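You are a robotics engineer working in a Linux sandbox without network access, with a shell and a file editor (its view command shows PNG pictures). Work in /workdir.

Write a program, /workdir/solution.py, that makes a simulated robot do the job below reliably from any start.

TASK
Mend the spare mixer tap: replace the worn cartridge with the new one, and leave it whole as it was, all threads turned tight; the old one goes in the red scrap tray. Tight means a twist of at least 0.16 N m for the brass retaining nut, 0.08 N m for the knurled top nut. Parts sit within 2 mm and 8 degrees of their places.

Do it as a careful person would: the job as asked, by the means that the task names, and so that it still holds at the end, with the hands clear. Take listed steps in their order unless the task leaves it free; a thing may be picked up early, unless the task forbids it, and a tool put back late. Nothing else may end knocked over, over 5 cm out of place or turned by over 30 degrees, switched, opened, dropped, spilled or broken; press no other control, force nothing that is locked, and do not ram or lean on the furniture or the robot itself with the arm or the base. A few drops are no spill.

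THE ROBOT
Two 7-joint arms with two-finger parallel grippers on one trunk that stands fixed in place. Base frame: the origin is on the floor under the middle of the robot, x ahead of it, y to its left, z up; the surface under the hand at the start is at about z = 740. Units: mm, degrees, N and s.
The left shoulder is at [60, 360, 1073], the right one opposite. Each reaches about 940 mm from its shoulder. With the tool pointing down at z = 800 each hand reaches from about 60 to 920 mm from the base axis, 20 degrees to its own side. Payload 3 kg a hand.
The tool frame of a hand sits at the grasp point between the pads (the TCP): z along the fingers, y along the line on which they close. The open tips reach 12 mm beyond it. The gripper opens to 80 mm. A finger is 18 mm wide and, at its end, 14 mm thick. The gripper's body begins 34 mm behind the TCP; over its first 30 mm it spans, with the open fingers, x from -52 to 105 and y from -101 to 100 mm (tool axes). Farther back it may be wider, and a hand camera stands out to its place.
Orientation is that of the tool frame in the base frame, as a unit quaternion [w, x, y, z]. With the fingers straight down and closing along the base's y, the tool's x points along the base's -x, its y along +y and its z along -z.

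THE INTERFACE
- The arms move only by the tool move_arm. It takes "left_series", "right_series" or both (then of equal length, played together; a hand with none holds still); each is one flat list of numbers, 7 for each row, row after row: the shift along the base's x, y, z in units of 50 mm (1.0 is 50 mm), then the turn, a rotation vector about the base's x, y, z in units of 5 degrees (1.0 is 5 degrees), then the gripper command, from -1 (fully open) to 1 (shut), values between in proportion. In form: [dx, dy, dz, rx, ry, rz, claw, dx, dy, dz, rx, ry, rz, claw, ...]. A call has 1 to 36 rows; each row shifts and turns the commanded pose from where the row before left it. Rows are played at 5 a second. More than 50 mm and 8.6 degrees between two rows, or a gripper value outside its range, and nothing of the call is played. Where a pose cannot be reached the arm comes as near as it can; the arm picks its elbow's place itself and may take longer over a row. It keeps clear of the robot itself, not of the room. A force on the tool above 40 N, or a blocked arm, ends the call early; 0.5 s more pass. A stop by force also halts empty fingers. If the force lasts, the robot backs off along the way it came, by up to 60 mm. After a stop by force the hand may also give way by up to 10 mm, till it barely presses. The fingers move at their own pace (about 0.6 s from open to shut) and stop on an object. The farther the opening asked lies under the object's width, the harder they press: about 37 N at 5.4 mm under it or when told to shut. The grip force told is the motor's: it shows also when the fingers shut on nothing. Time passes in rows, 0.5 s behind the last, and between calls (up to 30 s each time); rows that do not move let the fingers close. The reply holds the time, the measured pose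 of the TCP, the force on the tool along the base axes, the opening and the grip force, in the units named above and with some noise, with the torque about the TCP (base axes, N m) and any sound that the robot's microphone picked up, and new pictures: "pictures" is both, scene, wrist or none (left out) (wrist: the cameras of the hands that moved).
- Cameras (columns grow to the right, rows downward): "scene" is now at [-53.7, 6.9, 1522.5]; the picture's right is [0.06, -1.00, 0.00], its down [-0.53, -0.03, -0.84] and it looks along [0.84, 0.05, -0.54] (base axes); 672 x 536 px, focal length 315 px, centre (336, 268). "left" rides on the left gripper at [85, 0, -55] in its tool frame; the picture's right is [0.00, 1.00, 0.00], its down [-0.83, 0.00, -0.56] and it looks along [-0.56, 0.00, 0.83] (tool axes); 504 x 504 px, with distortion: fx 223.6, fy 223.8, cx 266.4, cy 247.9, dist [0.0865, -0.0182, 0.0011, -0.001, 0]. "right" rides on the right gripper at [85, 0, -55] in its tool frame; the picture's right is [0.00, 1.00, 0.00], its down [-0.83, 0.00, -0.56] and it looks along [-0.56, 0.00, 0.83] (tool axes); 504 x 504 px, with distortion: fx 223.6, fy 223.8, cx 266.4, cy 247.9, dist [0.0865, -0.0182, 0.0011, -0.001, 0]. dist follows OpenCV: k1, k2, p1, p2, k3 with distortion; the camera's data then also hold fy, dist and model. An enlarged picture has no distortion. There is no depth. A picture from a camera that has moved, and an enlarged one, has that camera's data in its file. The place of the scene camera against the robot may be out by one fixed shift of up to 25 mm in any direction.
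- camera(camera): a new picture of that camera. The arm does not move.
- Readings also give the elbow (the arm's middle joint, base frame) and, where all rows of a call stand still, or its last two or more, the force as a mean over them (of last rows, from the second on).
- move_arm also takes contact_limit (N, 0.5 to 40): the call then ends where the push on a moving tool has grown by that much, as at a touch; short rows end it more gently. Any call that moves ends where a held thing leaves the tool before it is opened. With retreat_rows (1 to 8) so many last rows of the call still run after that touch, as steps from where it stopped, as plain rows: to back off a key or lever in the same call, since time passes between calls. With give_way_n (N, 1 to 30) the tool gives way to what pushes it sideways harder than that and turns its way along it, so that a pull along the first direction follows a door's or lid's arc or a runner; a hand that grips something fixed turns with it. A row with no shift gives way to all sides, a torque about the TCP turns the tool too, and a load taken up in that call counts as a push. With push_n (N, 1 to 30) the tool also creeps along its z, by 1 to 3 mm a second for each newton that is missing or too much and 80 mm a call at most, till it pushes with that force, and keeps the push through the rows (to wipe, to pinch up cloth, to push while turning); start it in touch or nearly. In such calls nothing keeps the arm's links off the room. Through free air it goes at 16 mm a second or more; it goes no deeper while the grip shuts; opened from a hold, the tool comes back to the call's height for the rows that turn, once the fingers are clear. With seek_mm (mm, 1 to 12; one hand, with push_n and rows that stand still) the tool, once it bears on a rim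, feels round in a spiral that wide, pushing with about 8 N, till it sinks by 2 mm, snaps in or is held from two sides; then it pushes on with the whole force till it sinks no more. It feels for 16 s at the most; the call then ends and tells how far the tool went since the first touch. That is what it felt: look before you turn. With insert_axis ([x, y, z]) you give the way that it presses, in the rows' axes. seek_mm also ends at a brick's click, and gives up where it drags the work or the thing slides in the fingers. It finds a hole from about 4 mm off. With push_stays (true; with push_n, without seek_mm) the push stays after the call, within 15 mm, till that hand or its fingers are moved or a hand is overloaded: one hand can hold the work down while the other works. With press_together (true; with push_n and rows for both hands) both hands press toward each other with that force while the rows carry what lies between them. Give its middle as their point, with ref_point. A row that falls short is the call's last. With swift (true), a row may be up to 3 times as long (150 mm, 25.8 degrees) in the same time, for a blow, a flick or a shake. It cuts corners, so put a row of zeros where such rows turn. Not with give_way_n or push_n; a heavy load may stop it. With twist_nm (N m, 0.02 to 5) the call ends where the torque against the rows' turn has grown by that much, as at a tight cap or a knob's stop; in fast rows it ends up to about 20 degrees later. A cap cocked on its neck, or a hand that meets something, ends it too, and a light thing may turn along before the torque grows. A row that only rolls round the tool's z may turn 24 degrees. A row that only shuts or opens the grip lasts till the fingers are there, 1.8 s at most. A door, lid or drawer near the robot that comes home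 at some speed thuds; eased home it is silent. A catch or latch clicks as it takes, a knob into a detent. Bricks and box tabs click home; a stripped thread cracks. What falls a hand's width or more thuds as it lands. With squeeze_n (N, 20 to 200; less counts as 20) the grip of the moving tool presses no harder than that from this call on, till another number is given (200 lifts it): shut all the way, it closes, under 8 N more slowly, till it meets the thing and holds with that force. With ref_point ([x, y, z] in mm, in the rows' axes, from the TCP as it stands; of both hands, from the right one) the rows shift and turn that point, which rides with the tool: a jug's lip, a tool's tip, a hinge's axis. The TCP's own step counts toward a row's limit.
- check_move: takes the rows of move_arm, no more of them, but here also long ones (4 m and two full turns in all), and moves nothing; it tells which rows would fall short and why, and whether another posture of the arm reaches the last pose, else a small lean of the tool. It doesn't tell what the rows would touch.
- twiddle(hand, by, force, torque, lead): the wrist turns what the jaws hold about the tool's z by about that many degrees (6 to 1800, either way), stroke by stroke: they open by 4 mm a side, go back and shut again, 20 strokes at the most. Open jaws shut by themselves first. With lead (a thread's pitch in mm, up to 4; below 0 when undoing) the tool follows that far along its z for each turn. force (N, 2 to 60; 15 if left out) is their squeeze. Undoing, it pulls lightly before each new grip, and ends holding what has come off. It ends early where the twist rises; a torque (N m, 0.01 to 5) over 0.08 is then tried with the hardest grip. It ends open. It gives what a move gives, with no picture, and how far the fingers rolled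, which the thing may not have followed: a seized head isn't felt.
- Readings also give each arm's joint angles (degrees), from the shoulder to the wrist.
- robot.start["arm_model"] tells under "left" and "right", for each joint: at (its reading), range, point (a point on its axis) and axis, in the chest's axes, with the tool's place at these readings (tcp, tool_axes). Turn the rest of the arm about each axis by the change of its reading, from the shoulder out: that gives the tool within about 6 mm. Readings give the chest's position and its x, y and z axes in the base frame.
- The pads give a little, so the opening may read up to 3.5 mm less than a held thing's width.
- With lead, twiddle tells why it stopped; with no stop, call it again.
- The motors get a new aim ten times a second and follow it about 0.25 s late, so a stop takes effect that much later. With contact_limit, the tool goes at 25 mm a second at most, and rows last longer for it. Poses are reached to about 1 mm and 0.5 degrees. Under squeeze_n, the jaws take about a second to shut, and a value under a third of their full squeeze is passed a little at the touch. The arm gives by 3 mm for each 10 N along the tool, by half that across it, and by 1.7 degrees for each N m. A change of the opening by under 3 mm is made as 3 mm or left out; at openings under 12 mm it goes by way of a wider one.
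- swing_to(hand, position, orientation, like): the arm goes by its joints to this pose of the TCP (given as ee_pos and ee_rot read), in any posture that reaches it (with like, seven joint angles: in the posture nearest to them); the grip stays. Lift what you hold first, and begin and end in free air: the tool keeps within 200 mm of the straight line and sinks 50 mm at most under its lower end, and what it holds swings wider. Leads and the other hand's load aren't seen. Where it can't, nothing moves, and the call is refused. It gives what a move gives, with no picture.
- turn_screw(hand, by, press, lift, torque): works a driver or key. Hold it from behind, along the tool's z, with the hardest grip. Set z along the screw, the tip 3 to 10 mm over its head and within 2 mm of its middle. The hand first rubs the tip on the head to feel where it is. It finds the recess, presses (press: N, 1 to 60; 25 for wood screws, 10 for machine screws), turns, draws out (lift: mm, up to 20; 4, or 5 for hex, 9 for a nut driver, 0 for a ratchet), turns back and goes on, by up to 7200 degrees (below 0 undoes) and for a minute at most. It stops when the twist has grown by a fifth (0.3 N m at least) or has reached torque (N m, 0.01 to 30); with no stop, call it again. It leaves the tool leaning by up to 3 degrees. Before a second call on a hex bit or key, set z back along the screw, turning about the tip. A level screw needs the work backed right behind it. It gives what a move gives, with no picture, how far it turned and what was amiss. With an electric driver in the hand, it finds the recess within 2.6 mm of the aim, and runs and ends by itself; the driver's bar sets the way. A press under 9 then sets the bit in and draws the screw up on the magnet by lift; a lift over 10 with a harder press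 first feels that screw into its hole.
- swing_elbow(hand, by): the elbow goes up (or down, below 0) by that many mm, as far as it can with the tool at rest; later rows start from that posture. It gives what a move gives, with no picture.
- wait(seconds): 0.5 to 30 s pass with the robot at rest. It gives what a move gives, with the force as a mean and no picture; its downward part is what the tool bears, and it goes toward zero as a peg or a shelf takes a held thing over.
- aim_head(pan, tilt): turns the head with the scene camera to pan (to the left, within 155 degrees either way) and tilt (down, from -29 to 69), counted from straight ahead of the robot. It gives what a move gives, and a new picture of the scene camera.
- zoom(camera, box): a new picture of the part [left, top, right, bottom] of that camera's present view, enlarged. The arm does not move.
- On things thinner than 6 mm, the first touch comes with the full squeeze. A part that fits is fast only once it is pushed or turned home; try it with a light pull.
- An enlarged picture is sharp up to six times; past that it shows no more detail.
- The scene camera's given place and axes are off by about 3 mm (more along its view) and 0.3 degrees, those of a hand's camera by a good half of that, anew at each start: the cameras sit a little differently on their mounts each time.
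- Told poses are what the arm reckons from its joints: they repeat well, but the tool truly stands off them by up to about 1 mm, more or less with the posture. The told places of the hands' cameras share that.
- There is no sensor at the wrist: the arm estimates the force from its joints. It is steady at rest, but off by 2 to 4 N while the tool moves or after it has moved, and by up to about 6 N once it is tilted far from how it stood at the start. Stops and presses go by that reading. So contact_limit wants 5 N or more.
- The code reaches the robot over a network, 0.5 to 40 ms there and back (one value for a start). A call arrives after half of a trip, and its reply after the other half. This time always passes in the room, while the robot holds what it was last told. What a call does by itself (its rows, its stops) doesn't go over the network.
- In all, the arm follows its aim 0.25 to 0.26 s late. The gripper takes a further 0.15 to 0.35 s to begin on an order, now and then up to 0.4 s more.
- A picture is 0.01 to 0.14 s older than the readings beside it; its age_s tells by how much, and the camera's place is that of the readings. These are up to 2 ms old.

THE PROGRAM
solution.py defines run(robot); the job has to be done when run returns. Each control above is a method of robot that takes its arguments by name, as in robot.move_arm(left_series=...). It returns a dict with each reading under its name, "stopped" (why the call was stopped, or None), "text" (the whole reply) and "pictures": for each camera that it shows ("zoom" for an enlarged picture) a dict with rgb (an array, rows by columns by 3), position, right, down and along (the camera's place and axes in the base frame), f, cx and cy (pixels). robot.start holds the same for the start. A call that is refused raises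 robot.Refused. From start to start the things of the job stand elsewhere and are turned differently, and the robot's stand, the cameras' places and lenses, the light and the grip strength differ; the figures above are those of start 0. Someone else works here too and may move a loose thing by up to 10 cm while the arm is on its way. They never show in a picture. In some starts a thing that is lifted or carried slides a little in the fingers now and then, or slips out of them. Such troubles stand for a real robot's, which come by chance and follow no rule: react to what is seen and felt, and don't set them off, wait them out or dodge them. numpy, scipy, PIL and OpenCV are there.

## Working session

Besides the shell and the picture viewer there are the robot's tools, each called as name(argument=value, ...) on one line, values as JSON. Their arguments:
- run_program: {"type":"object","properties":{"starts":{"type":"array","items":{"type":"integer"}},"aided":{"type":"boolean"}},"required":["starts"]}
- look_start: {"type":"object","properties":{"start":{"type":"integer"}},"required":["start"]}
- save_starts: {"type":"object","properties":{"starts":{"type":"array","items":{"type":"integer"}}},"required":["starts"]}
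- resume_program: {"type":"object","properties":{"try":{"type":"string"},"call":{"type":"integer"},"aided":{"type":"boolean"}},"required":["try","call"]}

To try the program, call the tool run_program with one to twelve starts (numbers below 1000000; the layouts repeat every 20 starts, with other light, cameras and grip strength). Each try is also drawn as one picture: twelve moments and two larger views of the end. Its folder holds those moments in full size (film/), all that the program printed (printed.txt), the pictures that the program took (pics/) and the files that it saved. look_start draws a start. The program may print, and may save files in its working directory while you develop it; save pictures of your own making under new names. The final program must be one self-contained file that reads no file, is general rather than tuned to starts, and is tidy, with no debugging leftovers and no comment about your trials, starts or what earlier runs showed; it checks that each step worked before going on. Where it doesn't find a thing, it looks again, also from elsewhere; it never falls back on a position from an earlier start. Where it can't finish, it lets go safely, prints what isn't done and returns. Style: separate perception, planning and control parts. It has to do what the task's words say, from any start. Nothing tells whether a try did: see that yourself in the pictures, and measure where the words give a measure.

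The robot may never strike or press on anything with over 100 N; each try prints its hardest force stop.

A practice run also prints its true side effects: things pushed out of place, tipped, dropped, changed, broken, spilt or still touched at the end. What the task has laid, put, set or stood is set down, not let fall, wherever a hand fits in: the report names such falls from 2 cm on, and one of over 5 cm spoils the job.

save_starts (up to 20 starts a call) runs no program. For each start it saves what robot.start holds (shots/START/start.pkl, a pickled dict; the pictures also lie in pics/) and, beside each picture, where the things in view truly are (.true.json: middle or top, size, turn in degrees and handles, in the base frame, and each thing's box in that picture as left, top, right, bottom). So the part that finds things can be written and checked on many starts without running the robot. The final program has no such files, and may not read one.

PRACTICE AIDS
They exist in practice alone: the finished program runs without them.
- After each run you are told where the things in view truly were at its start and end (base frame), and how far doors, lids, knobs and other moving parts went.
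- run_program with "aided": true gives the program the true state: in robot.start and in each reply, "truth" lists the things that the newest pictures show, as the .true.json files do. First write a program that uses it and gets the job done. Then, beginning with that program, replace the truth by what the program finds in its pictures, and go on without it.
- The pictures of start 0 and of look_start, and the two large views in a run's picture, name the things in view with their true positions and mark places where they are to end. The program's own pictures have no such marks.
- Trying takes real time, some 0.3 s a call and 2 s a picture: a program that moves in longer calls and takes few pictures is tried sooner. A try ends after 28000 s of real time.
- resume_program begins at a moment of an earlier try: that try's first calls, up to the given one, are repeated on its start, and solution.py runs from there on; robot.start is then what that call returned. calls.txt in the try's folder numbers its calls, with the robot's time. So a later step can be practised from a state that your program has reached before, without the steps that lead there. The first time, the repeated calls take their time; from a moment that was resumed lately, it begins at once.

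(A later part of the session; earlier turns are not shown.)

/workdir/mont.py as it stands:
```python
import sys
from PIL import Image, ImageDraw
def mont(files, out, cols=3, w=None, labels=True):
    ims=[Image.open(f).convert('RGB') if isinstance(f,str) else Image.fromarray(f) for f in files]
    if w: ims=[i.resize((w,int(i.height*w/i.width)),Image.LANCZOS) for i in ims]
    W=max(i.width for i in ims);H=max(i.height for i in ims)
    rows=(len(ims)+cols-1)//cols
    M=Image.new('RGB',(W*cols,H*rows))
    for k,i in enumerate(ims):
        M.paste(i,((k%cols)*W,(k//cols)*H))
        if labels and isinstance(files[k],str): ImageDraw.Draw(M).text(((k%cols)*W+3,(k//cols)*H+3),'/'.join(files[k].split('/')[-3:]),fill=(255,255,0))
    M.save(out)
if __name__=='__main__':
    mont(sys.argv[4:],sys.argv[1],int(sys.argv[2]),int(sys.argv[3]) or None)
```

```bash
cd /workdir && cat src/60_plan.py
```

```text
# ======================================================================== planning: the room that things take

TABLE_GUESS, TABLE_DEPTH = 740.0, 460.0     # its height before it is measured, and how far it reaches before the tap


def sheet(x, y, z, spacing=8.0):
    return np.array(list(itertools.product(steps(x, spacing), steps(y, spacing), [z])))


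def tube(radius, low, high):
    return Shape(6.0).rings(*[(radius, z) for z in np.linspace(low, high, 16)]).points


def rim(x, y, z):
    return Shape(4.0).loop((x, y, z), (-x, y, z), (-x, -y, z), (x, -y, z)).points


TAP_POINTS = np.vstack([sheet(*PLATE, PLATE_TOP), tube(24, PLATE_TOP, TAP_RIM), SPOUT(tube(12, 26, 108))])
LEAFLET_POINTS = (Pose(LEAFLET * X, turn(Y, -55)) @ Pose(160 * X))(sheet(160, 200, 0, 14))


@dataclass
class Bench:
    """What is known of the things on the table. A part that is carried is in none of the tables."""
    tap: Pose = None
    tray: Pose = None
    holder: Pose = None
    fitted: dict = field(default_factory=lambda: dict(ASSEMBLED))     # part -> pose in the tap's frame
    loose: dict = field(default_factory=dict)       # part -> pose in the base frame
    lost: dict = field(default_factory=dict)        # part -> where it was last
    strays: set = field(default_factory=set)        # loose parts that were lost and have just been found
    taken: list = field(default_factory=list)       # places where something unknown was in the way
    overviews: list = field(default_factory=list)

    @property
    def table(self):
        return self.tap.p[2] if self.tap else TABLE_GUESS

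    def forget(self, part):
        for table in (self.fitted, self.loose, self.lost):
            table.pop(part, None)

    def lose(self, part, place):
        self.forget(part)
        self.lost[part] = place

    def in_tray(self, part, margin=0.0):
        room = np.add((72, 56, 50), margin)
        return part in self.loose and (np.abs(self.tray.inverse()(self.loose[part](part.centroid))) < room).all()

    def is_home(self, part):
        askew = part.period >= 180 and abs(wrap(self.fitted[part].yaw, part.period)) > 6.0
        return self.fitted[part].p[2] < part.seat + part.proud and not askew

    def is_in_the_way(self, part):
        return self.in_tray(part, 40) or level_distance(self.loose[part].p, self.tap.p) < 130

    def points(self, without=None):
        """Points on the outside of everything that stands on the table."""
        poses = {**{part: self.tap @ pose for part, pose in self.fitted.items()}, **self.loose}
        return np.vstack([self.tap(TAP_POINTS), self.tap(LEAFLET_POINTS), self.tray(TRAY_SHAPE.points),
                          self.holder.at_height(self.table)(rim(54, 69, 18)),
                          *(pose(part.shape.points[::3]) for part, pose in poses.items() if part is not without)])

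    def heights(self, points, margin):
        """For each point, the top of the highest thing within `margin` of it as seen from above."""
        def cells(places):
            return tuple(np.clip(places[:, :2] / 4 + (0, 250), 0, 499).astype(int).T)
        things, relief = self.points(), np.full((500, 500), self.table)
        np.maximum.at(relief, cells(things), things[:, 2])
        return cv2.dilate(relief, cv2.getStructuringElement(cv2.MORPH_ELLIPSE, (margin // 4 * 2 + 1,) * 2))[cells(points)]

    def expected_changes(self):
        """Sets of points on the parts where they stood at first, and where they have been put since."""
        first = [(part, self.tap @ pose) for part, pose in ASSEMBLED.items()] + [(NEW, self.holder)]
        return [pose(part.shape.points) for part, pose in (*first, *self.loose.items())]


def hand_boxes(opening):
    """The fingers, the gripper's body, its camera and the wrist, in the tool's frame."""
    return np.array([*finger_boxes(opening), ((-24, 24), (-101, 101), (-90, -34)), ((-52, 0), (-30, 30), (-90, -45)),
                     ((0, 109), (-22, 22), (-90, -60)), ((-55, 55), (-55, 55), (-280, -90))])


@functools.cache
def hand_points(opening):
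    shape = Shape(8.0)
    for box in hand_boxes(opening):
        shape.box(*box)
    return shape.points


def hull(arm):
    points = hand_points(round(arm.width))
    return np.vstack([points, arm.load_pose(arm.load.shape.points[::5])]) if arm.load else points


def has_room(tool, opening, things, floor):
    """Whether the hand can come straight along its axis to this pose. The fingertips may go down to the floor."""
    points, boxes = hand_points(opening), hand_boxes(opening)
    if (tool(points)[:, 2] < floor + np.where(points[:, 2] > 0, -1.5, 3)).any():
        return False
    low, high = boxes[..., 0] - (1.5, 2.5, np.inf), np.minimum(boxes[..., 1] + (1.5, 2.5, 2.5), (np.inf, np.inf, FINGER_TIPS - 1.5))
    local = tool.inverse()(things)[:, None]
    return not ((local > low) & (local < high)).all(-1).any()


# ======================================================================== planning: paths and viewpoints

WRIST, REACH = -210 * Z, 797.0      # the wrist in the tool's frame, and how far it gets from the shoulder
OVER_TAP = 204.0                    # height of the TCP over the tap's foot at which every held part clears the tap
HOVER = 28.0


def bearing(arm, point):
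    return float(np.degrees(np.arctan2(*(point - arm.shoulder)[1::-1])))


def heading(arm, tool):
    """The hand's yaw, counted from the middle of the wrist's range."""
    return wrap(tool.yaw - arm.wrist_range.mean())


def overreach(arm, pose):
    return max(0.0, norm(pose(WRIST) - arm.shoulder) - REACH)


def unfitness(bench, arm):
    """What speaks against an arm's working on the tap: that it does not reach it, and then how far off the spare is."""
    return max(5.0, overreach(arm, fingers_down(bench.tap(TAP_RIM * Z)))), level_distance(arm.shoulder, bench.holder.p)


def within_reach(arm, pose):
    """The pose, drawn toward the shoulder as far as need be."""
    while overreach(arm, pose):
        pose = pose.shifted(10 * unit((arm.shoulder - pose.p) * [1, 1, 0]))
    return pose


def line(start, end, step, turn_step=8.0):
    twist = twist_between(start, end)
    count = int(np.ceil(max(norm(twist[:3]) / step, norm(twist[3:]) / turn_step) - 1e-3))
    return [moved(start, twist * (k + 1) / count) for k in range(count)]


def way_out(bench, arm, pose):
    """A leaning hand's pose, drawn back till nothing stands over it. A load is kept low meanwhile."""
    if pose.tilt > 170:
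        return pose
    back = unit(-pose.R[:, 2] * (1, 1, 0.25 if arm.load else 1))
    points = pose(hull(arm)) + np.outer(np.arange(0, 130, 10), back)[:, None]
    covered = (points[..., 2] < bench.heights(np.vstack(points), 4).reshape(len(points), -1)).any(1)
    return pose.shifted(10 * np.argmin([*covered[:-1], False]) * back)


def plan_route(bench, arm, goal):
    """Corners of a path that goes out, up, over everything, and down. On a long way it allows for a part
    that stands where none is known, and a wide turn goes by way of straight ahead."""
    start, end = way_out(bench, arm, arm.aim), way_out(bench, arm, goal)
    corners, swing = [start, end], heading(arm, end) - heading(arm, start)
    if abs(swing) > 150:
        corners.insert(1, fingers_down((start.p + end.p) / 2, start.yaw + swing / 2))
    way = [start] + [pose for a, b in zip(corners, corners[1:]) for pose in line(a, b, 15)]
    points = np.vstack([pose.at_height(0)(hull(arm)) for pose in way])
    floor = np.maximum(bench.heights(points, 16), bench.table + NEW.height * (level_distance(start.p, end.p) > 60))
    height = 10 + (floor - points[:, 2]).max()
    return [start, *(corner.at_height(max(height, corner.p[2])) for corner in corners), end, goal]


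def rest_pose(arm, *busy):
    """Where an idle hand waits; that is farther out while the other one is busy nearby."""
    pose = fingers_down([420, arm.sign * 420, 1090])
    return pose.shifted([-80, arm.sign * 280, 0]) if any(level_distance(pose.p, place) < 280 for place in busy) else pose


def survey_poses(arm):
    return [fingers_down([x, arm.sign * y, z], pitch=pitch) for x, y, z, pitch in
            ((660, 250, 1120, 10), (600, 420, 1100, 15), (700, 180, 1150, 25), (560, 250, 1100, 0))]


def lookout_poses(bench, arm):
    """Poses from which an arm sees its side of the tap and of the table before it."""
    return [within_reach(arm, bench.tap @ fingers_down([x, arm.sign * y, 380], pitch=pitch))
            for x, y, pitch in ((-260, 170, -25), (-120, 200, -10))]


def close_viewpoints(bench, place, variant):
    """Two poses from which a place is seen from either side, and from above if it is behind the tap."""
    x, y, z = bench.tap.inverse()(place)
    over = np.array([min(x + np.clip(x + 30, 0, 80), LEAFLET), y, max(OVER_TAP + 10, z + 100)])
    return [bench.tap @ fingers_down(over + side * (60 * Y + 20 * (-1) ** variant * X)) for side in (1, -1)]


def places_to_search(bench, sightings, last):
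    """Where a lost part may lie: where the pictures have changed most, and then where they show little."""
    places, sightings = [], [s for s in sightings if bench.tap.inverse()(s[1])[0] > -TABLE_DEPTH]
    while sightings and len(places) < 4:
        groups = [[s for s in sightings if level_distance(s[1], place) < 45] for _, place in sightings]
        weights, members = zip(*max(groups, key=lambda group: sum(weight ** 2 for weight, _ in group)))
        places.append(np.average(members, 0, np.square(weights)))
        sightings = [s for s in sightings if not any(s[1] is member for member in members)]
    hidden = [last, bench.holder.p, *(pose.p for pose in bench.loose.values()), *bench.tap(45 * np.array([X, -X, Y, -Y]))]
    hidden = [np.r_[place[:2], bench.table + 35] for place in hidden] + [bench.tap((TAP_RIM + 15) * Z)]
    return places + sorted(hidden, key=lambda place: level_distance(place, last))[:5]


# ======================================================================== planning: grips and resting places

STEEPEST = 55.0      # the hand's greatest pitch when it puts something down


@dataclass
class Grip:
    """A tool pose for taking a part that stands at `target`, and the jaws' opening on the way there."""
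    part: Part
    target: Pose
    tool: Pose
    opening: float

    def standoff(self, gap):
        """The tool pose straight behind the grip from which the fingertips are `gap` short of the part."""
        points = self.tool.inverse()(self.target(self.part.shape.points))
        return self.tool @ Pose((points[np.abs(points[:, 0]) < 30, 2].min() - FINGER_TIPS - gap) * Z)


def grip_on(part, target, spin=0.0, lean=0.0, depth=None, slack=20.0, by_body=False):
    """A grip across the part's waist, or a cartridge's body, which lies `depth` beyond the TCP.
    Without these figures it is the working grip."""
    waist, width = CARTRIDGE_BODY if by_body else (part.waist, part.width)
    depth = part.grip - part.waist if depth is None else depth
    return Grip(part, target, target @ fingers_down(waist * Z, spin, lean) @ Pose(-depth * Z), width + slack)


def grip_angles(load_pose):
    """The spin and the lean of the grip in which a part is held."""
    return load_pose.inverse().yaw, float(np.degrees(np.arctan2(-load_pose.R[0, 2], -load_pose.R[2, 2])))


def rest_pitch(part, lean):
    """The hand's pitch at which a part held at this lean stands upright, or else lies on its side or its head."""
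    if part in CARTRIDGES:
        return lean - 90 * np.sign(lean) * (abs(lean) > (45 if part is WORN else STEEPEST + 10))
    return wrap(lean, 180) if abs(lean) > 100 else lean


def stagger(part):
    """The angle between the closing lines of two hands that hold a part from either end."""
    return min(90.0, 2 * np.degrees(np.arctan2(18, part.width)) + 24)


def fitting_yaw(arm, spin):
    """The hand's yaw against the tap's at which its load, held with this spin, goes on."""
    return wrap(spin + 20 * arm.sign, arm.load.period) - 20 * arm.sign if arm.load.period else 0.0


def has_working_grip(arm):
    part, (spin, lean) = arm.load, grip_angles(arm.load_pose)
    across, _, along = arm.load_pose(part.grip * Z)
    return (arm.load_seen and abs(arm.width - part.width) < 2.5 and abs(lean) < 7 and abs(across) < 4 and -2.5 < along < 4
            and arm.sign * fitting_yaw(arm, spin) <= 70)


def can_hand_over(arm):
    spin, lean = grip_angles(arm.load_pose)
    return arm.load_seen and abs(lean) > 160 and (arm.load is not LEVER or abs(wrap(spin + stagger(LEVER) / 2, 180)) < 10)


def grip_cost(bench, part, spin, lean):
    """How ill a grip suits; infinite if it cannot work."""
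    target, inverted = bench.loose[part], abs(lean) > 100
    tool = target @ fingers_down(0 * Z, spin, lean)
    if tool.tilt < 105 or abs(tool.R[2, 1]) > 0.5 or (part is LEVER and abs(wrap(spin, 180)) > 36):
        return np.inf
    misfit = wrap(spin + inverted * (part is LEVER) * stagger(part) / 2, part.flats)
    awkward = min(30, abs(wrap(spin + 180 * inverted, part.period)) / 2) if part.period else 0
    return (abs(rest_pitch(part, lean)) + 120 * (part is not WORN and rest_pitch(part, lean) != lean)
            + 0.3 * max(0, wrap(lean, 180) - 35) + (180 - tool.tilt) ** 2 / 70 + 200 * abs(tool.R[2, 1])
            + 300 * abs(misfit) / part.flats + awkward + 0.1 * abs(wrap(tool.yaw - bench.tap.yaw)))


def grip_variants(part, lean):
    """The extra cost of each way to grip at this lean, with its depth, its slack, and whether it is by the body."""
    holds = [False] * (part not in CARTRIDGES or abs(lean) <= 100) + [True] * (part in CARTRIDGES and abs(lean) >= 70)
    for shallow, depth in enumerate((4, 7, 10) if lean else (None,)):
        for (tight, slack), by_body in itertools.product(enumerate((20, 10)), holds):
            yield 12 * shallow + 30 * tight + 60 * by_body, depth, slack, by_body


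def plan_grips(bench, arms, part):
    """Arms, preferred in the given order, with unlike grips on a loose part that there is room for; the best first."""
    target, offered = bench.loose[part], []
    things = np.vstack([bench.points(without=part), target(part.shape.points[::3])])
    floor = min(bench.table + TRAY_FLOOR * bench.in_tray(part), target(part.shape.points)[:, 2].min())
    ways = [(grip_cost(bench, part, *angles), *angles) for angles in itertools.product(range(-180, 180, 5), repeat=2)]
    options = sorted((cost + 40 * rank + extra, rank, spin, lean, *variant) for cost, spin, lean in ways if cost < np.inf
                     for rank in range(len(arms)) for extra, *variant in grip_variants(part, lean))
    for _, rank, *figures in options:
        arm, grip = arms[rank], grip_on(part, target, *figures)
        if (abs(heading(arm, grip.tool) - bearing(arm, target.p)) < 138 and not overreach(arm, grip.tool)
                and all(other is not arm or norm(rotvec(tool.R @ grip.tool.R.T)) > 18 for other, tool in offered)
                and has_room(grip.tool, grip.opening, things, floor)):
            offered.append((arm, grip.tool))
            yield arm, grip


def plan_rest(bench, arm, place):
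    """Tool poses that put the load down at a place, as squarely as the hand's bulk and the arm's reach allow."""
    part, held = arm.load, arm.load_pose
    wanted = np.clip(rest_pitch(part, grip_angles(held)[1]), -STEEPEST, STEEPEST)
    if abs(wanted) < 20:
        yaws = [bench.tap.yaw, bearing(arm, place)]
    else:
        inward = -90 * arm.sign * np.sign(wanted)
        yaws = [inward, inward / 2, bearing(arm, place), -inward]
    things, stretching = bench.points(), np.arange(4, ROCKS_BACK * (part in CARTRIDGES), 4)
    for pitch, yaw in itertools.product([*np.linspace(wanted, 0, 12), *stretching], yaws):
        tool = fingers_down(0 * Z, yaw, pitch)
        tool = tool.shifted(place - np.r_[tool(held(part.middle))[:2], tool(held(part.shape.points))[:, 2].min()])
        if not overreach(arm, tool) and (not pitch or has_room(tool.shifted(2 * Z), round(arm.width), things, place[2])):
            yield tool


def settled(part, pose, floor):
    """How a part comes to rest once it is let go."""
    rocks_back = part in CARTRIDGES and pose.tilt < ROCKS_BACK
    return upright(pose.p, pose.yaw).at_height(floor) if rocks_back else squared(part, pose)


def plan_fitting(bench, arm):
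    """The held part's pose on the tap, and the tool pose for that. At full stretch the hand does not lean back."""
    part, held, (spin, lean) = arm.load, arm.load_pose, grip_angles(arm.load_pose)
    spindle = wrap(bench.fitted[NEW].yaw, 90) if part is LEVER else 0.0
    seat = upright(part.seat * Z, fitting_yaw(arm, spin) - spin + spindle / 2)
    tool = bench.tap @ seat @ held.inverse()
    if overreach(arm, tool) and tool.R[0, 2] < 0:
        tool = fingers_down(bench.tap(seat.p) - fingers_down(0 * Z, tool.yaw)(held.p), tool.yaw)
    return seat, tool


def plan_handover(bench, giver):
    """Where two hands meet face to face, so that a part that is held by its foot is taken by its top."""
    meeting = Pose([440, 0, bench.table + 290], turn(X, 90 * giver.sign) @ turn(Y, 180))
    taking = grip_on(giver.load, giver.load_pose, grip_angles(giver.load_pose)[0] + stagger(giver.load)).tool
    offers = [meeting @ upright(0 * Z, half_turn) @ taking.inverse() for half_turn in (0, 180)]
    return max(offers, key=lambda offer: offer.R[2, 0]), meeting


def free_spot(bench, arms, room):
    """A bare place in front of the tap that these arms reach, with `room` round it and nothing under the way there."""
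    reference = bench.tap(-170 * X)
    overviews = [view for view in bench.overviews if view.shows(reference)]
    things = KDTree(np.vstack([bench.points(), *bench.taken, *bench.lost.values()])[:, :2])
    underway = KDTree([bench.tap(-100 * X)[:2], *(pose.p[:2] for pose in bench.loose.values())])

    def cost(spot):
        crowding = room - things.query(spot[:2])[0]
        passing = 50 - underway.query(np.linspace(bench.tap.p, spot, 30)[:, :2])[0].min()
        stretch = max(level_distance(arm.shoulder, spot) for arm in arms)
        return (level_distance(spot, bench.tap.p) + 0.3 * stretch + 10 * max(0, stretch - REACH + 60)
                + 20 * max(0, crowding) + 3 * max(0, passing)
                + 1500 * min([clutter(view, spot, reference) for view in overviews], default=0))
    return min((bench.tap([x, y, 0]) for x in range(-200, -320, -30) for y in steps(330, 15)), key=cost)


def parking_place(bench, arm, *others):
    """Where the load is put down for the time being. The new cartridge, which tips easily, is stood in its tray."""
    home, arms, lean = bench.holder.p, [arm, *others], grip_angles(arm.load_pose)[1]
    if (arm.load is NEW and rest_pitch(NEW, lean) == lean
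            and all(level_distance(each.shoulder, home) < REACH + 30 for each in arms)
            and all(level_distance(place, home) > 30 for place in bench.taken)):
        return home
    return free_spot(bench, arms, 125 if abs(lean) > 20 else 82)


def scrap_place(bench, arm):
    """The place in the tray that is nearest to the arm and has room for its load, standing or lying."""
    leeway = [38, 22, 0] if abs(grip_angles(arm.load_pose)[1]) < 20 else [20, 5, 0]
    return bench.tray(np.sign(bench.tray.inverse()(arm.shoulder)) * leeway + TRAY_FLOOR * Z)


def reaches_tray(bench, arm):
    place = scrap_place(bench, arm)
    return not overreach(arm, fingers_down(place + WORN.grip * Z, bearing(arm, place), ROCKS_BACK - 4))


def split_turn(total, longest):
    """Wrist strokes that add up to `total`, each a multiple of 60 degrees so that flats are met again."""
    sixths = int(np.ceil(total / 60))
    return [60 * len(share) for share in np.array_split(range(sixths), int(np.ceil(sixths / (longest // 60))))]
```

run_program(starts=[200,201,202,203,204,205,206,207,208,209,214,213], aided=false)

```text
start 200: the program ran to its end; ended at 588 s after 351 calls; force stops 0; side effects: none; picture: runs/062_start200/film.png
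truly, at the start (base frame, mm): spare mixer tap middle [813.0, 119.0, 810.0], turned -93.0 degrees; new cartridge middle [839.0, 378.0, 792.0], turned -93.0 degrees; tap lever middle [792.0, 120.0, 903.0], turned -93.0 degrees; dome cover middle [824.0, 118.0, 883.0], turned -93.0 degrees; knurled top nut middle [824.0, 118.0, 913.0], turned -93.0 degrees; red scrap tray top [823.0, -185.0, 750.0], turned -68.0 degrees; scrap tray middle [823.0, -185.0, 758.0], turned -68.0 degrees
truly, at the end (base frame, mm): spare mixer tap middle [813.0, 119.0, 810.0], turned -93.0 degrees; new cartridge middle [824.0, 118.0, 873.0], turned -90.0 degrees; tap lever middle [792.0, 120.0, 903.0], turned -93.0 degrees; dome cover middle [824.0, 118.0, 883.0], turned -93.0 degrees; knurled top nut middle [824.0, 118.0, 913.0], turned -103.0 degrees; worn cartridge middle [813.0, -171.0, 790.0], turned -122.0 degrees; red scrap tray top [823.0, -185.0, 750.0], turned -68.0 degrees
The tap is mended, and the worn cartridge is in the scrap tray.

start 201: the program ran to its end; ended at 589 s after 349 calls; force stops 0; side effects: none; picture: runs/062_start201/film.png
truly, at the start (base frame, mm): spare mixer tap middle [723.0, 177.0, 794.0], turned -83.0 degrees; new cartridge middle [703.0, 431.0, 776.0], turned -87.0 degrees; tap lever middle [702.0, 174.0, 887.0], turned -83.0 degrees; dome cover middle [734.0, 178.0, 867.0], turned -83.0 degrees; knurled top nut middle [734.0, 178.0, 898.0], turned -83.0 degrees; red scrap tray top [751.0, -114.0, 734.0], turned -81.0 degrees; spares tray middle [703.0, 431.0, 739.0], turned -87.0 degrees; scrap tray middle [751.0, -114.0, 743.0], turned -81.0 degrees
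truly, at the end (base frame, mm): spare mixer tap middle [723.0, 177.0, 794.0], turned -83.0 degrees; new cartridge middle [734.0, 178.0, 857.0], turned -84.0 degrees; tap lever middle [702.0, 175.0, 888.0], turned -85.0 degrees; dome cover middle [734.0, 178.0, 867.0], turned -82.0 degrees; knurled top nut middle [734.0, 178.0, 898.0], turned -79.0 degrees; worn cartridge middle [717.0, -80.0, 775.0], turned -83.0 degrees; red scrap tray top [751.0, -114.0, 734.0], turned -81.0 degrees
The tap is mended, and the worn cartridge is in the scrap tray.

start 202: the program ran to its end; ended at 588 s after 348 calls; force stops 0; side effects: none; picture: runs/062_start202/film.png
truly, at the start (base frame, mm): spare mixer tap middle [799.0, 135.0, 806.0], turned -92.0 degrees; new cartridge middle [824.0, 402.0, 788.0], turned -81.0 degrees; tap lever middle [778.0, 136.0, 899.0], turned -92.0 degrees; dome cover middle [810.0, 135.0, 879.0], turned -92.0 degrees; knurled top nut middle [810.0, 135.0, 910.0], turned -92.0 degrees; red scrap tray top [806.0, -174.0, 746.0], turned -99.0 degrees
truly, at the end (base frame, mm): spare mixer tap middle [799.0, 135.0, 806.0], turned -92.0 degrees; new cartridge middle [810.0, 134.0, 869.0], turned -89.0 degrees; tap lever middle [778.0, 135.0, 899.0], turned -92.0 degrees; dome cover middle [810.0, 135.0, 879.0], turned -92.0 degrees; knurled top nut middle [810.0, 135.0, 910.0], turned -89.0 degrees; worn cartridge middle [812.0, -149.0, 786.0], turned -124.0 degrees; red scrap tray top [806.0, -174.0, 746.0], turned -99.0 degrees
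The tap is mended, and the worn cartridge is in the scrap tray.

start 203: the program ran to its end; ended at 583 s after 348 calls; force stops 0; side effects: none; picture: runs/062_start203/film.png
truly, at the start (base frame, mm): spare mixer tap middle [734.0, 190.0, 798.0], turned -91.0 degrees; new cartridge middle [747.0, 453.0, 780.0], turned -90.0 degrees; tap lever middle [713.0, 190.0, 891.0], turned -91.0 degrees; dome cover middle [745.0, 190.0, 871.0], turned -91.0 degrees; knurled top nut middle [745.0, 190.0, 902.0], turned -91.0 degrees; red scrap tray top [750.0, -121.0, 738.0], turned -72.0 degrees; scrap tray middle [750.0, -121.0, 747.0], turned -72.0 degrees
truly, at the end (base frame, mm): spare mixer tap middle [734.0, 190.0, 798.0], turned -91.0 degrees; new cartridge middle [745.0, 190.0, 861.0], turned -88.0 degrees; tap lever middle [712.0, 190.0, 892.0], turned -91.0 degrees; dome cover middle [745.0, 190.0, 871.0], turned -90.0 degrees; knurled top nut middle [745.0, 190.0, 902.0], turned -78.0 degrees; worn cartridge middle [711.0, -92.0, 779.0], turned -91.0 degrees; red scrap tray top [750.0, -121.0, 738.0], turned -72.0 degrees
The tap is mended, and the worn cartridge is in the scrap tray.

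start 204: the program ran to its end; ended at 583 s after 350 calls; force stops 0; side effects: none; picture: runs/062_start204/film.png
truly, at the start (base frame, mm): spare mixer tap middle [812.0, 121.0, 800.0], turned -95.0 degrees; new cartridge middle [844.0, 381.0, 782.0], turned -92.0 degrees; tap lever middle [791.0, 123.0, 894.0], turned -95.0 degrees; dome cover middle [823.0, 120.0, 873.0], turned -95.0 degrees; knurled top nut middle [823.0, 120.0, 904.0], turned -95.0 degrees; red scrap tray top [811.0, -179.0, 740.0], turned -113.0 degrees; scrap tray middle [811.0, -179.0, 749.0], turned -113.0 degrees
truly, at the end (base frame, mm): spare mixer tap middle [812.0, 121.0, 800.0], turned -95.0 degrees; new cartridge middle [823.0, 120.0, 863.0], turned -92.0 degrees; tap lever middle [791.0, 122.0, 894.0], turned -93.0 degrees; dome cover middle [823.0, 120.0, 873.0], turned -97.0 degrees; knurled top nut middle [823.0, 120.0, 904.0], turned -97.0 degrees; worn cartridge middle [815.0, -138.0, 781.0], turned -123.0 degrees; red scrap tray top [811.0, -179.0, 740.0], turned -113.0 degrees
The tap is mended, and the worn cartridge is in the scrap tray.

start 205: the program ran to its end; ended at 619 s after 370 calls; force stops 0; side effects: none; picture: runs/062_start205/film.png
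truly, at the start (base frame, mm): spare mixer tap middle [804.0, 114.0, 798.0], turned -92.0 degrees; new cartridge middle [819.0, 380.0, 780.0], turned -89.0 degrees; tap lever middle [783.0, 115.0, 891.0], turned -92.0 degrees; dome cover middle [815.0, 114.0, 871.0], turned -92.0 degrees; knurled top nut middle [815.0, 114.0, 902.0], turned -92.0 degrees; red scrap tray top [829.0, -186.0, 738.0], turned -83.0 degrees
truly, at the end (base frame, mm): spare mixer tap middle [804.0, 114.0, 798.0], turned -92.0 degrees; new cartridge middle [815.0, 114.0, 861.0], turned -88.0 degrees; tap lever middle [783.0, 114.0, 891.0], turned -90.0 degrees; dome cover middle [815.0, 114.0, 871.0], turned -81.0 degrees; knurled top nut middle [815.0, 114.0, 902.0], turned -90.0 degrees; worn cartridge middle [811.0, -226.0, 779.0], turned -92.0 degrees; red scrap tray top [829.0, -186.0, 738.0], turned -83.0 degrees
The tap is mended, and the worn cartridge is in the scrap tray.

start 206: the program ran to its end; ended at 585 s after 352 calls; force stops 0; side effects: none; picture: runs/062_start206/film.png
truly, at the start (base frame, mm): spare mixer tap middle [741.0, 75.0, 807.0], turned -90.0 degrees; new cartridge middle [754.0, 346.0, 789.0], turned -84.0 degrees; tap lever middle [720.0, 75.0, 900.0], turned -90.0 degrees; dome cover middle [753.0, 75.0, 880.0], turned -90.0 degrees; knurled top nut middle [753.0, 75.0, 910.0], turned -90.0 degrees; red scrap tray top [778.0, -212.0, 747.0], turned -95.0 degrees; scrap tray middle [778.0, -212.0, 755.0], turned -95.0 degrees
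truly, at the end (base frame, mm): spare mixer tap middle [742.0, 75.0, 807.0], turned -90.0 degrees; new cartridge middle [753.0, 75.0, 870.0], turned -87.0 degrees; tap lever middle [720.0, 74.0, 900.0], turned -89.0 degrees; dome cover middle [753.0, 75.0, 880.0], turned -90.0 degrees; knurled top nut middle [753.0, 75.0, 910.0], turned -92.0 degrees; worn cartridge middle [780.0, -188.0, 787.0], turned -129.0 degrees; red scrap tray top [778.0, -212.0, 747.0], turned -95.0 degrees
The tap is mended, and the worn cartridge is in the scrap tray.

start 207: the program ran to its end; ended at 600 s after 386 calls; force stops 0; side effects: none; picture: runs/062_start207/film.png
truly, at the start (base frame, mm): spare mixer tap middle [673.0, 99.0, 794.0], turned -91.0 degrees; new cartridge middle [692.0, 387.0, 776.0], turned -87.0 degrees; tap lever middle [652.0, 100.0, 887.0], turned -91.0 degrees; dome cover middle [684.0, 99.0, 867.0], turned -91.0 degrees; knurled top nut middle [684.0, 99.0, 898.0], turned -91.0 degrees; red scrap tray top [699.0, -193.0, 734.0], turned -95.0 degrees; spares tray middle [692.0, 387.0, 739.0], turned -87.0 degrees
truly, at the end (base frame, mm): spare mixer tap middle [673.0, 100.0, 794.0], turned -91.0 degrees; new cartridge middle [684.0, 100.0, 857.0], turned -88.0 degrees; tap lever middle [652.0, 100.0, 888.0], turned -91.0 degrees; dome cover middle [684.0, 99.0, 867.0], turned -91.0 degrees; knurled top nut middle [684.0, 99.0, 898.0], turned -68.0 degrees; worn cartridge middle [673.0, -153.0, 775.0], turned -91.0 degrees; red scrap tray top [699.0, -193.0, 734.0], turned -95.0 degrees; spares tray middle [692.0, 387.0, 739.0], turned -87.0 degrees
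Setback: the brass nut is not where it was
The tap is mended, and the worn cartridge is in the scrap tray.

start 208: the program ran to its end; ended at 567 s after 349 calls; force stops 0; side effects: none; picture: runs/062_start208/film.png
truly, at the start (base frame, mm): spare mixer tap middle [687.0, 71.0, 807.0], turned -92.0 degrees; new cartridge middle [711.0, 341.0, 789.0], turned -88.0 degrees; tap lever middle [666.0, 72.0, 901.0], turned -92.0 degrees; dome cover middle [698.0, 70.0, 881.0], turned -92.0 degrees; knurled top nut middle [698.0, 70.0, 911.0], turned -92.0 degrees; red scrap tray top [703.0, -237.0, 747.0], turned -105.0 degrees; scrap tray middle [703.0, -237.0, 756.0], turned -105.0 degrees; spares tray middle [711.0, 341.0, 752.0], turned -88.0 degrees
truly, at the end (base frame, mm): spare mixer tap middle [687.0, 71.0, 807.0], turned -92.0 degrees; new cartridge middle [698.0, 70.0, 871.0], turned -90.0 degrees; tap lever middle [666.0, 70.0, 901.0], turned -91.0 degrees; dome cover middle [698.0, 70.0, 881.0], turned -103.0 degrees; knurled top nut middle [698.0, 70.0, 911.0], turned -82.0 degrees; worn cartridge middle [693.0, -197.0, 788.0], turned -129.0 degrees; red scrap tray top [703.0, -237.0, 747.0], turned -105.0 degrees
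The tap is mended, and the worn cartridge is in the scrap tray.

start 209: the program ran to its end; ended at 587 s after 354 calls; force stops 0; side effects: none; picture: runs/062_start209/film.png
truly, at the start (base frame, mm): spare mixer tap middle [691.0, 305.0, 806.0], turned -85.0 degrees; new cartridge middle [682.0, 577.0, 788.0], turned -76.0 degrees; tap lever middle [670.0, 303.0, 899.0], turned -85.0 degrees; dome cover middle [703.0, 306.0, 879.0], turned -85.0 degrees; knurled top nut middle [703.0, 306.0, 909.0], turned -85.0 degrees; red scrap tray top [749.0, 7.0, 746.0], turned -92.0 degrees; spares tray middle [682.0, 577.0, 751.0], turned -76.0 degrees
truly, at the end (base frame, mm): spare mixer tap middle [692.0, 305.0, 806.0], turned -85.0 degrees; new cartridge middle [702.0, 306.0, 869.0], turned -82.0 degrees; tap lever middle [670.0, 303.0, 899.0], turned -84.0 degrees; dome cover middle [703.0, 306.0, 879.0], turned -85.0 degrees; knurled top nut middle [703.0, 306.0, 909.0], turned -88.0 degrees; worn cartridge middle [728.0, 46.0, 787.0], turned -85.0 degrees; red scrap tray top [749.0, 7.0, 746.0], turned -92.0 degrees
The tap is mended, and the worn cartridge is in the scrap tray.

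start 214: the program ran to its end; ended at 948 s after 448 calls; force stops 0; side effects: none; picture: runs/062_start214/film.png
truly, at the start (base frame, mm): spare mixer tap middle [720.0, -12.0, 797.0], turned -96.0 degrees; new cartridge middle [765.0, 277.0, 779.0], turned -106.0 degrees; tap lever middle [699.0, -9.0, 891.0], turned -96.0 degrees; dome cover middle [731.0, -13.0, 870.0], turned -96.0 degrees; knurled top nut middle [731.0, -13.0, 901.0], turned -96.0 degrees; red scrap tray top [700.0, -305.0, 737.0], turned -86.0 degrees; scrap tray middle [700.0, -305.0, 746.0], turned -86.0 degrees
truly, at the end (base frame, mm): spare mixer tap middle [720.0, -12.0, 797.0], turned -96.0 degrees; new cartridge middle [731.0, -13.0, 860.0], turned -93.0 degrees; tap lever middle [698.0, -10.0, 891.0], turned -95.0 degrees; dome cover middle [731.0, -13.0, 870.0], turned -107.0 degrees; knurled top nut middle [731.0, -13.0, 901.0], turned -92.0 degrees; worn cartridge middle [696.0, -325.0, 755.0], turned -95.0 degrees; red scrap tray top [700.0, -305.0, 737.0], turned -86.0 degrees
Setback: the worn cartridge slipped out of the fingers
Setback: the left arm was stopped in row 13 (left hand): the held thing left the tool; the commanded pose is now the measured one
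The tap is mended, and the worn cartridge is in the scrap tray.

start 213: the program ran to its end; ended at 598 s after 351 calls; force stops 0; side effects: none; picture: runs/062_start213/film.png
truly, at the start (base frame, mm): spare mixer tap middle [771.0, 136.0, 796.0], turned -89.0 degrees; new cartridge middle [785.0, 394.0, 778.0], turned -91.0 degrees; tap lever middle [750.0, 136.0, 889.0], turned -89.0 degrees; dome cover middle [782.0, 136.0, 869.0], turned -89.0 degrees; knurled top nut middle [782.0, 136.0, 900.0], turned -89.0 degrees; red scrap tray top [810.0, -158.0, 736.0], turned -87.0 degrees; scrap tray middle [810.0, -158.0, 745.0], turned -87.0 degrees; spares tray middle [785.0, 394.0, 741.0], turned -91.0 degrees
truly, at the end (base frame, mm): spare mixer tap middle [771.0, 136.0, 796.0], turned -90.0 degrees; new cartridge middle [782.0, 136.0, 859.0], turned -86.0 degrees; tap lever middle [749.0, 135.0, 890.0], turned -89.0 degrees; dome cover middle [782.0, 136.0, 869.0], turned -89.0 degrees; knurled top nut middle [782.0, 136.0, 900.0], turned -73.0 degrees; worn cartridge middle [808.0, -139.0, 777.0], turned -126.0 degrees; red scrap tray top [810.0, -158.0, 736.0], turned -87.0 degrees
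The tap is mended, and the worn cartridge is in the scrap tray.
```

View /workdir/runs/062_start214/film.png

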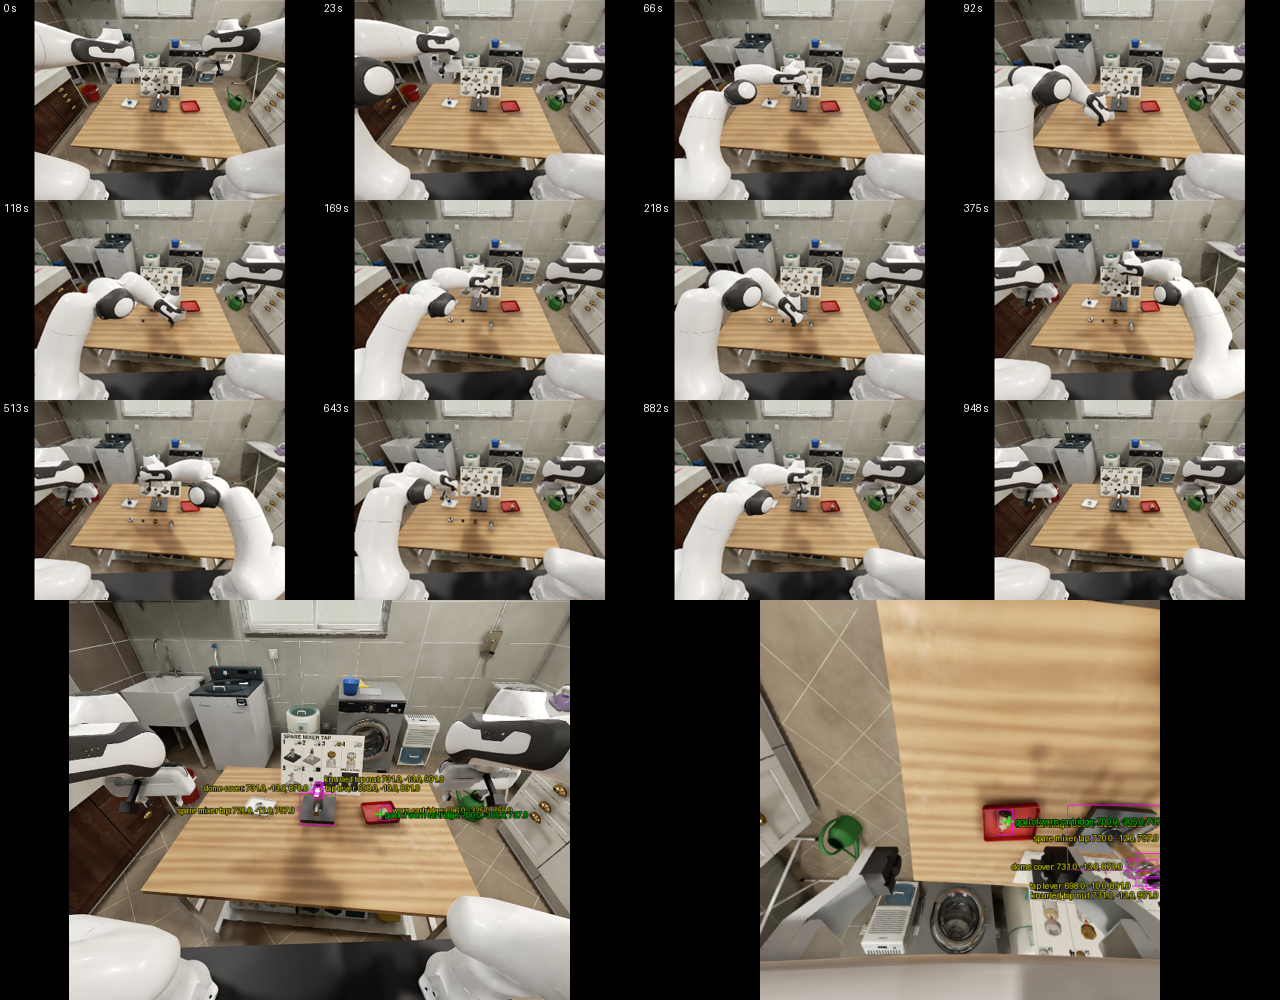

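```bash
cd /workdir && ls runs/062_start214 runs/062_start214/film && cat runs/062_start214/printed.txt && grep -n -i 'left the tool\|stopped' runs/062_start214/calls.txt | cut -c1-220 | head -60; sed -n 1,5p runs/062_start214/calls.txt | cut -c1-300
```

```text
runs/062_start214:
calls.txt
film
film.png
pics
printed.txt
solution.py

runs/062_start214/film:
00_0s.png
01_23s.png
02_66s.png
03_92s.png
04_118s.png
05_169s.png
06_218s.png
07_375s.png
08_513s.png
09_643s.png
10_882s.png
11_948s.png
Setback: the worn cartridge slipped out of the fingers
Setback: the left arm was stopped in row 13 (left hand): the held thing left the tool; the commanded pose is now the measured one
The tap is mended, and the worn cartridge is in the scrap tray.
1 1.1 s move_arm
2 2.2 s wait
3 2.2 s zoom
4 2.2 s zoom
5 2.4 s zoom
```

```bash
cd /workdir && awk '{printf "%s:%s:%s  ", $1,$2,$4} NR%8==0{print ""}' runs/062_start214/calls.txt | sed -n 12,36p; ls runs/062_start214/pics | tr '\n' ' ' | sed 's/[0-9_a-z]*\.json //g'
```

```text
89:151.6:move_arm  90:153.6:move_arm  91:155.3:move_arm  92:156.9:move_arm  93:160.0:move_arm  94:161.0:wait  95:161.0:zoom  96:161.2:zoom  
97:163.0:move_arm  98:164.0:wait  99:165.6:move_arm  100:167.2:move_arm  101:168.6:move_arm  102:173.3:move_arm  103:176.7:move_arm  104:182.4:move_arm  
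105:185.9:move_arm  106:190.2:move_arm  107:192.9:move_arm  108:198.4:move_arm  109:201.5:move_arm  110:205.6:move_arm  111:208.1:check_move  112:211.3:move_arm  
113:212.3:wait  114:212.3:zoom  115:212.4:check_move  116:214.2:move_arm  117:215.8:move_arm  118:217.6:move_arm  119:219.3:move_arm  120:222.1:move_arm  
121:223.1:wait  122:223.1:zoom  123:223.3:zoom  124:224.8:move_arm  125:225.8:wait  126:228.7:move_arm  127:230.4:move_arm  128:235.5:move_arm  
129:237.5:move_arm  130:240.0:move_arm  131:240.9:move_arm  132:242.0:move_arm  133:246.2:move_arm  134:247.2:wait  135:247.2:zoom  136:249.2:move_arm  
137:251.1:move_arm  138:252.1:wait  139:252.2:zoom  140:254.7:move_arm  141:257.0:move_arm  142:258.0:wait  143:258.0:zoom  144:259.2:move_arm  
145:260.2:wait  146:260.3:zoom  147:262.1:move_arm  148:263.1:wait  149:263.1:zoom  150:264.3:move_arm  151:265.3:wait  152:265.4:zoom  
153:296.8:move_arm  154:299.3:move_arm  155:300.4:wait  156:300.4:zoom  157:302.3:move_arm  158:303.4:wait  159:303.4:zoom  160:336.1:move_arm  
161:338.5:move_arm  162:339.5:wait  163:339.5:zoom  164:340.7:move_arm  165:341.7:wait  166:341.8:zoom  167:374.8:move_arm  168:375.8:wait  
169:375.8:zoom  170:377.6:move_arm  171:378.6:wait  172:378.6:zoom  173:407.7:move_arm  174:408.8:wait  175:408.8:zoom  176:410.7:move_arm  
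177:411.8:wait  178:411.8:zoom  179:443.3:move_arm  180:444.4:wait  181:444.4:zoom  182:445.6:move_arm  183:446.6:wait  184:446.6:zoom  
185:478.6:move_arm  186:479.7:wait  187:479.7:zoom  188:480.9:move_arm  189:481.9:wait  190:482.0:zoom  191:513.2:move_arm  192:514.2:wait  
193:514.3:zoom  194:515.5:move_arm  195:516.5:wait  196:516.5:zoom  197:539.9:move_arm  198:542.2:move_arm  199:543.2:wait  200:543.3:zoom  
201:544.5:move_arm  202:545.5:wait  203:545.5:zoom  204:578.3:move_arm  205:578.3:check_move  206:581.0:move_arm  207:582.1:wait  208:582.1:zoom  
209:582.9:check_move  210:584.2:move_arm  211:585.3:wait  212:587.6:move_arm  213:588.8:move_arm  214:591.9:move_arm  215:594.1:move_arm  216:595.2:wait  
217:595.2:zoom  218:595.2:zoom  219:595.5:check_move  220:597.5:move_arm  221:598.5:wait  222:598.5:zoom  223:598.6:check_move  224:600.2:move_arm  
225:602.3:move_arm  226:604.0:move_arm  227:605.7:move_arm  228:607.9:move_arm  229:608.9:wait  230:609.0:zoom  231:609.0:zoom  232:609.3:zoom  
233:611.7:move_arm  234:611.8:check_move  235:614.3:move_arm  236:615.4:wait  237:615.4:zoom  238:615.8:check_move  239:617.1:move_arm  240:618.1:wait  
241:621.1:move_arm  242:622.2:move_arm  243:625.1:move_arm  244:626.1:move_arm  245:627.8:move_arm  246:629.4:move_arm  247:629.7:check_move  248:631.2:move_arm  
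249:632.2:wait  250:632.3:zoom  251:632.6:check_move  252:634.0:move_arm  253:635.0:wait  254:638.0:move_arm  255:639.6:move_arm  256:642.8:move_arm  
257:646.1:move_arm  258:647.1:wait  259:647.2:zoom  260:647.3:zoom  261:648.1:move_arm  262:649.1:wait  263:651.7:move_arm  264:652.4:move_arm  
265:653.1:move_arm  266:653.9:move_arm  267:654.6:move_arm  268:655.4:move_arm  269:656.1:move_arm  270:656.8:move_arm  271:657.6:move_arm  272:658.3:move_arm  
273:659.1:move_arm  274:659.8:move_arm  275:660.5:move_arm  276:661.3:move_arm  277:662.0:move_arm  278:662.8:move_arm  279:663.5:move_arm  280:664.2:move_arm  
281:665.0:move_arm  282:665.7:move_arm  283:672.3:move_arm  284:673.0:move_arm  285:673.8:move_arm  286:675.1:move_arm  287:676.8:move_arm  288:678.8:move_arm  
000_left.png 000_right.png 000_scene.png 003_zoom.png 004_zoom.png 005_zoom.png 008_zoom.png 009_zoom.png 010_zoom.png 011_zoom.png 013_zoom.png 014_zoom.png 019_zoom.png 022_zoom.png 027_zoom.png 031_zoom.png 034_zoom.png 035_zoom.png 064_zoom.png 074_zoom.png 075_zoom.png 087_zoom.png 096_zoom.png 097_zoom.png 109_zoom.png 118_zoom.png 119_zoom.png 141_zoom.png 150_zoom.png 151_zoom.png 165_zoom.png 169_zoom.png 173_zoom.png 177_zoom.png 180_zoom.png 183_zoom.png 188_zoom.png 191_zoom.png 196_zoom.png 199_zoom.png 203_zoom.png 206_zoom.png 210_zoom.png 213_zoom.png 217_zoom.png 220_zoom.png 224_zoom.png 227_zoom.png 231_zoom.png 234_zoom.png 239_zoom.png 242_zoom.png 248_zoom.png 257_zoom.png 258_zoom.png 262_zoom.png 271_zoom.png 272_zoom.png 273_zoom.png 278_zoom.png 291_zoom.png 301_zoom.png 302_zoom.png 334_zoom.png 335_zoom.png 339_zoom.png 348_zoom.png 349_zoom.png 377_zoom.png 378_zoom.png 382_zoom.png 391_zoom.png 392_zoom.png 412_zoom.png 413_zoom.png 417_zoom.png 426_zoom.png 427_zoom.png 442_zoom.png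 443_zoom.png 448_zoom.png 457_zoom.png 458_zoom.png 491_zoom.png 492_zoom.png 495_zoom.png 496_zoom.png 
```

```bash
cd /workdir && P=runs/062_start214/pics; python3 mont.py tmp/m.png 6 260 $(for n in 150 165 169 173 177 180 183 188 191 196 199 203 206 210 213 217 220 224 227 231 234 239 242 248; do echo $P/${n}_zoom.png; done)
```

```text
(no output)
```

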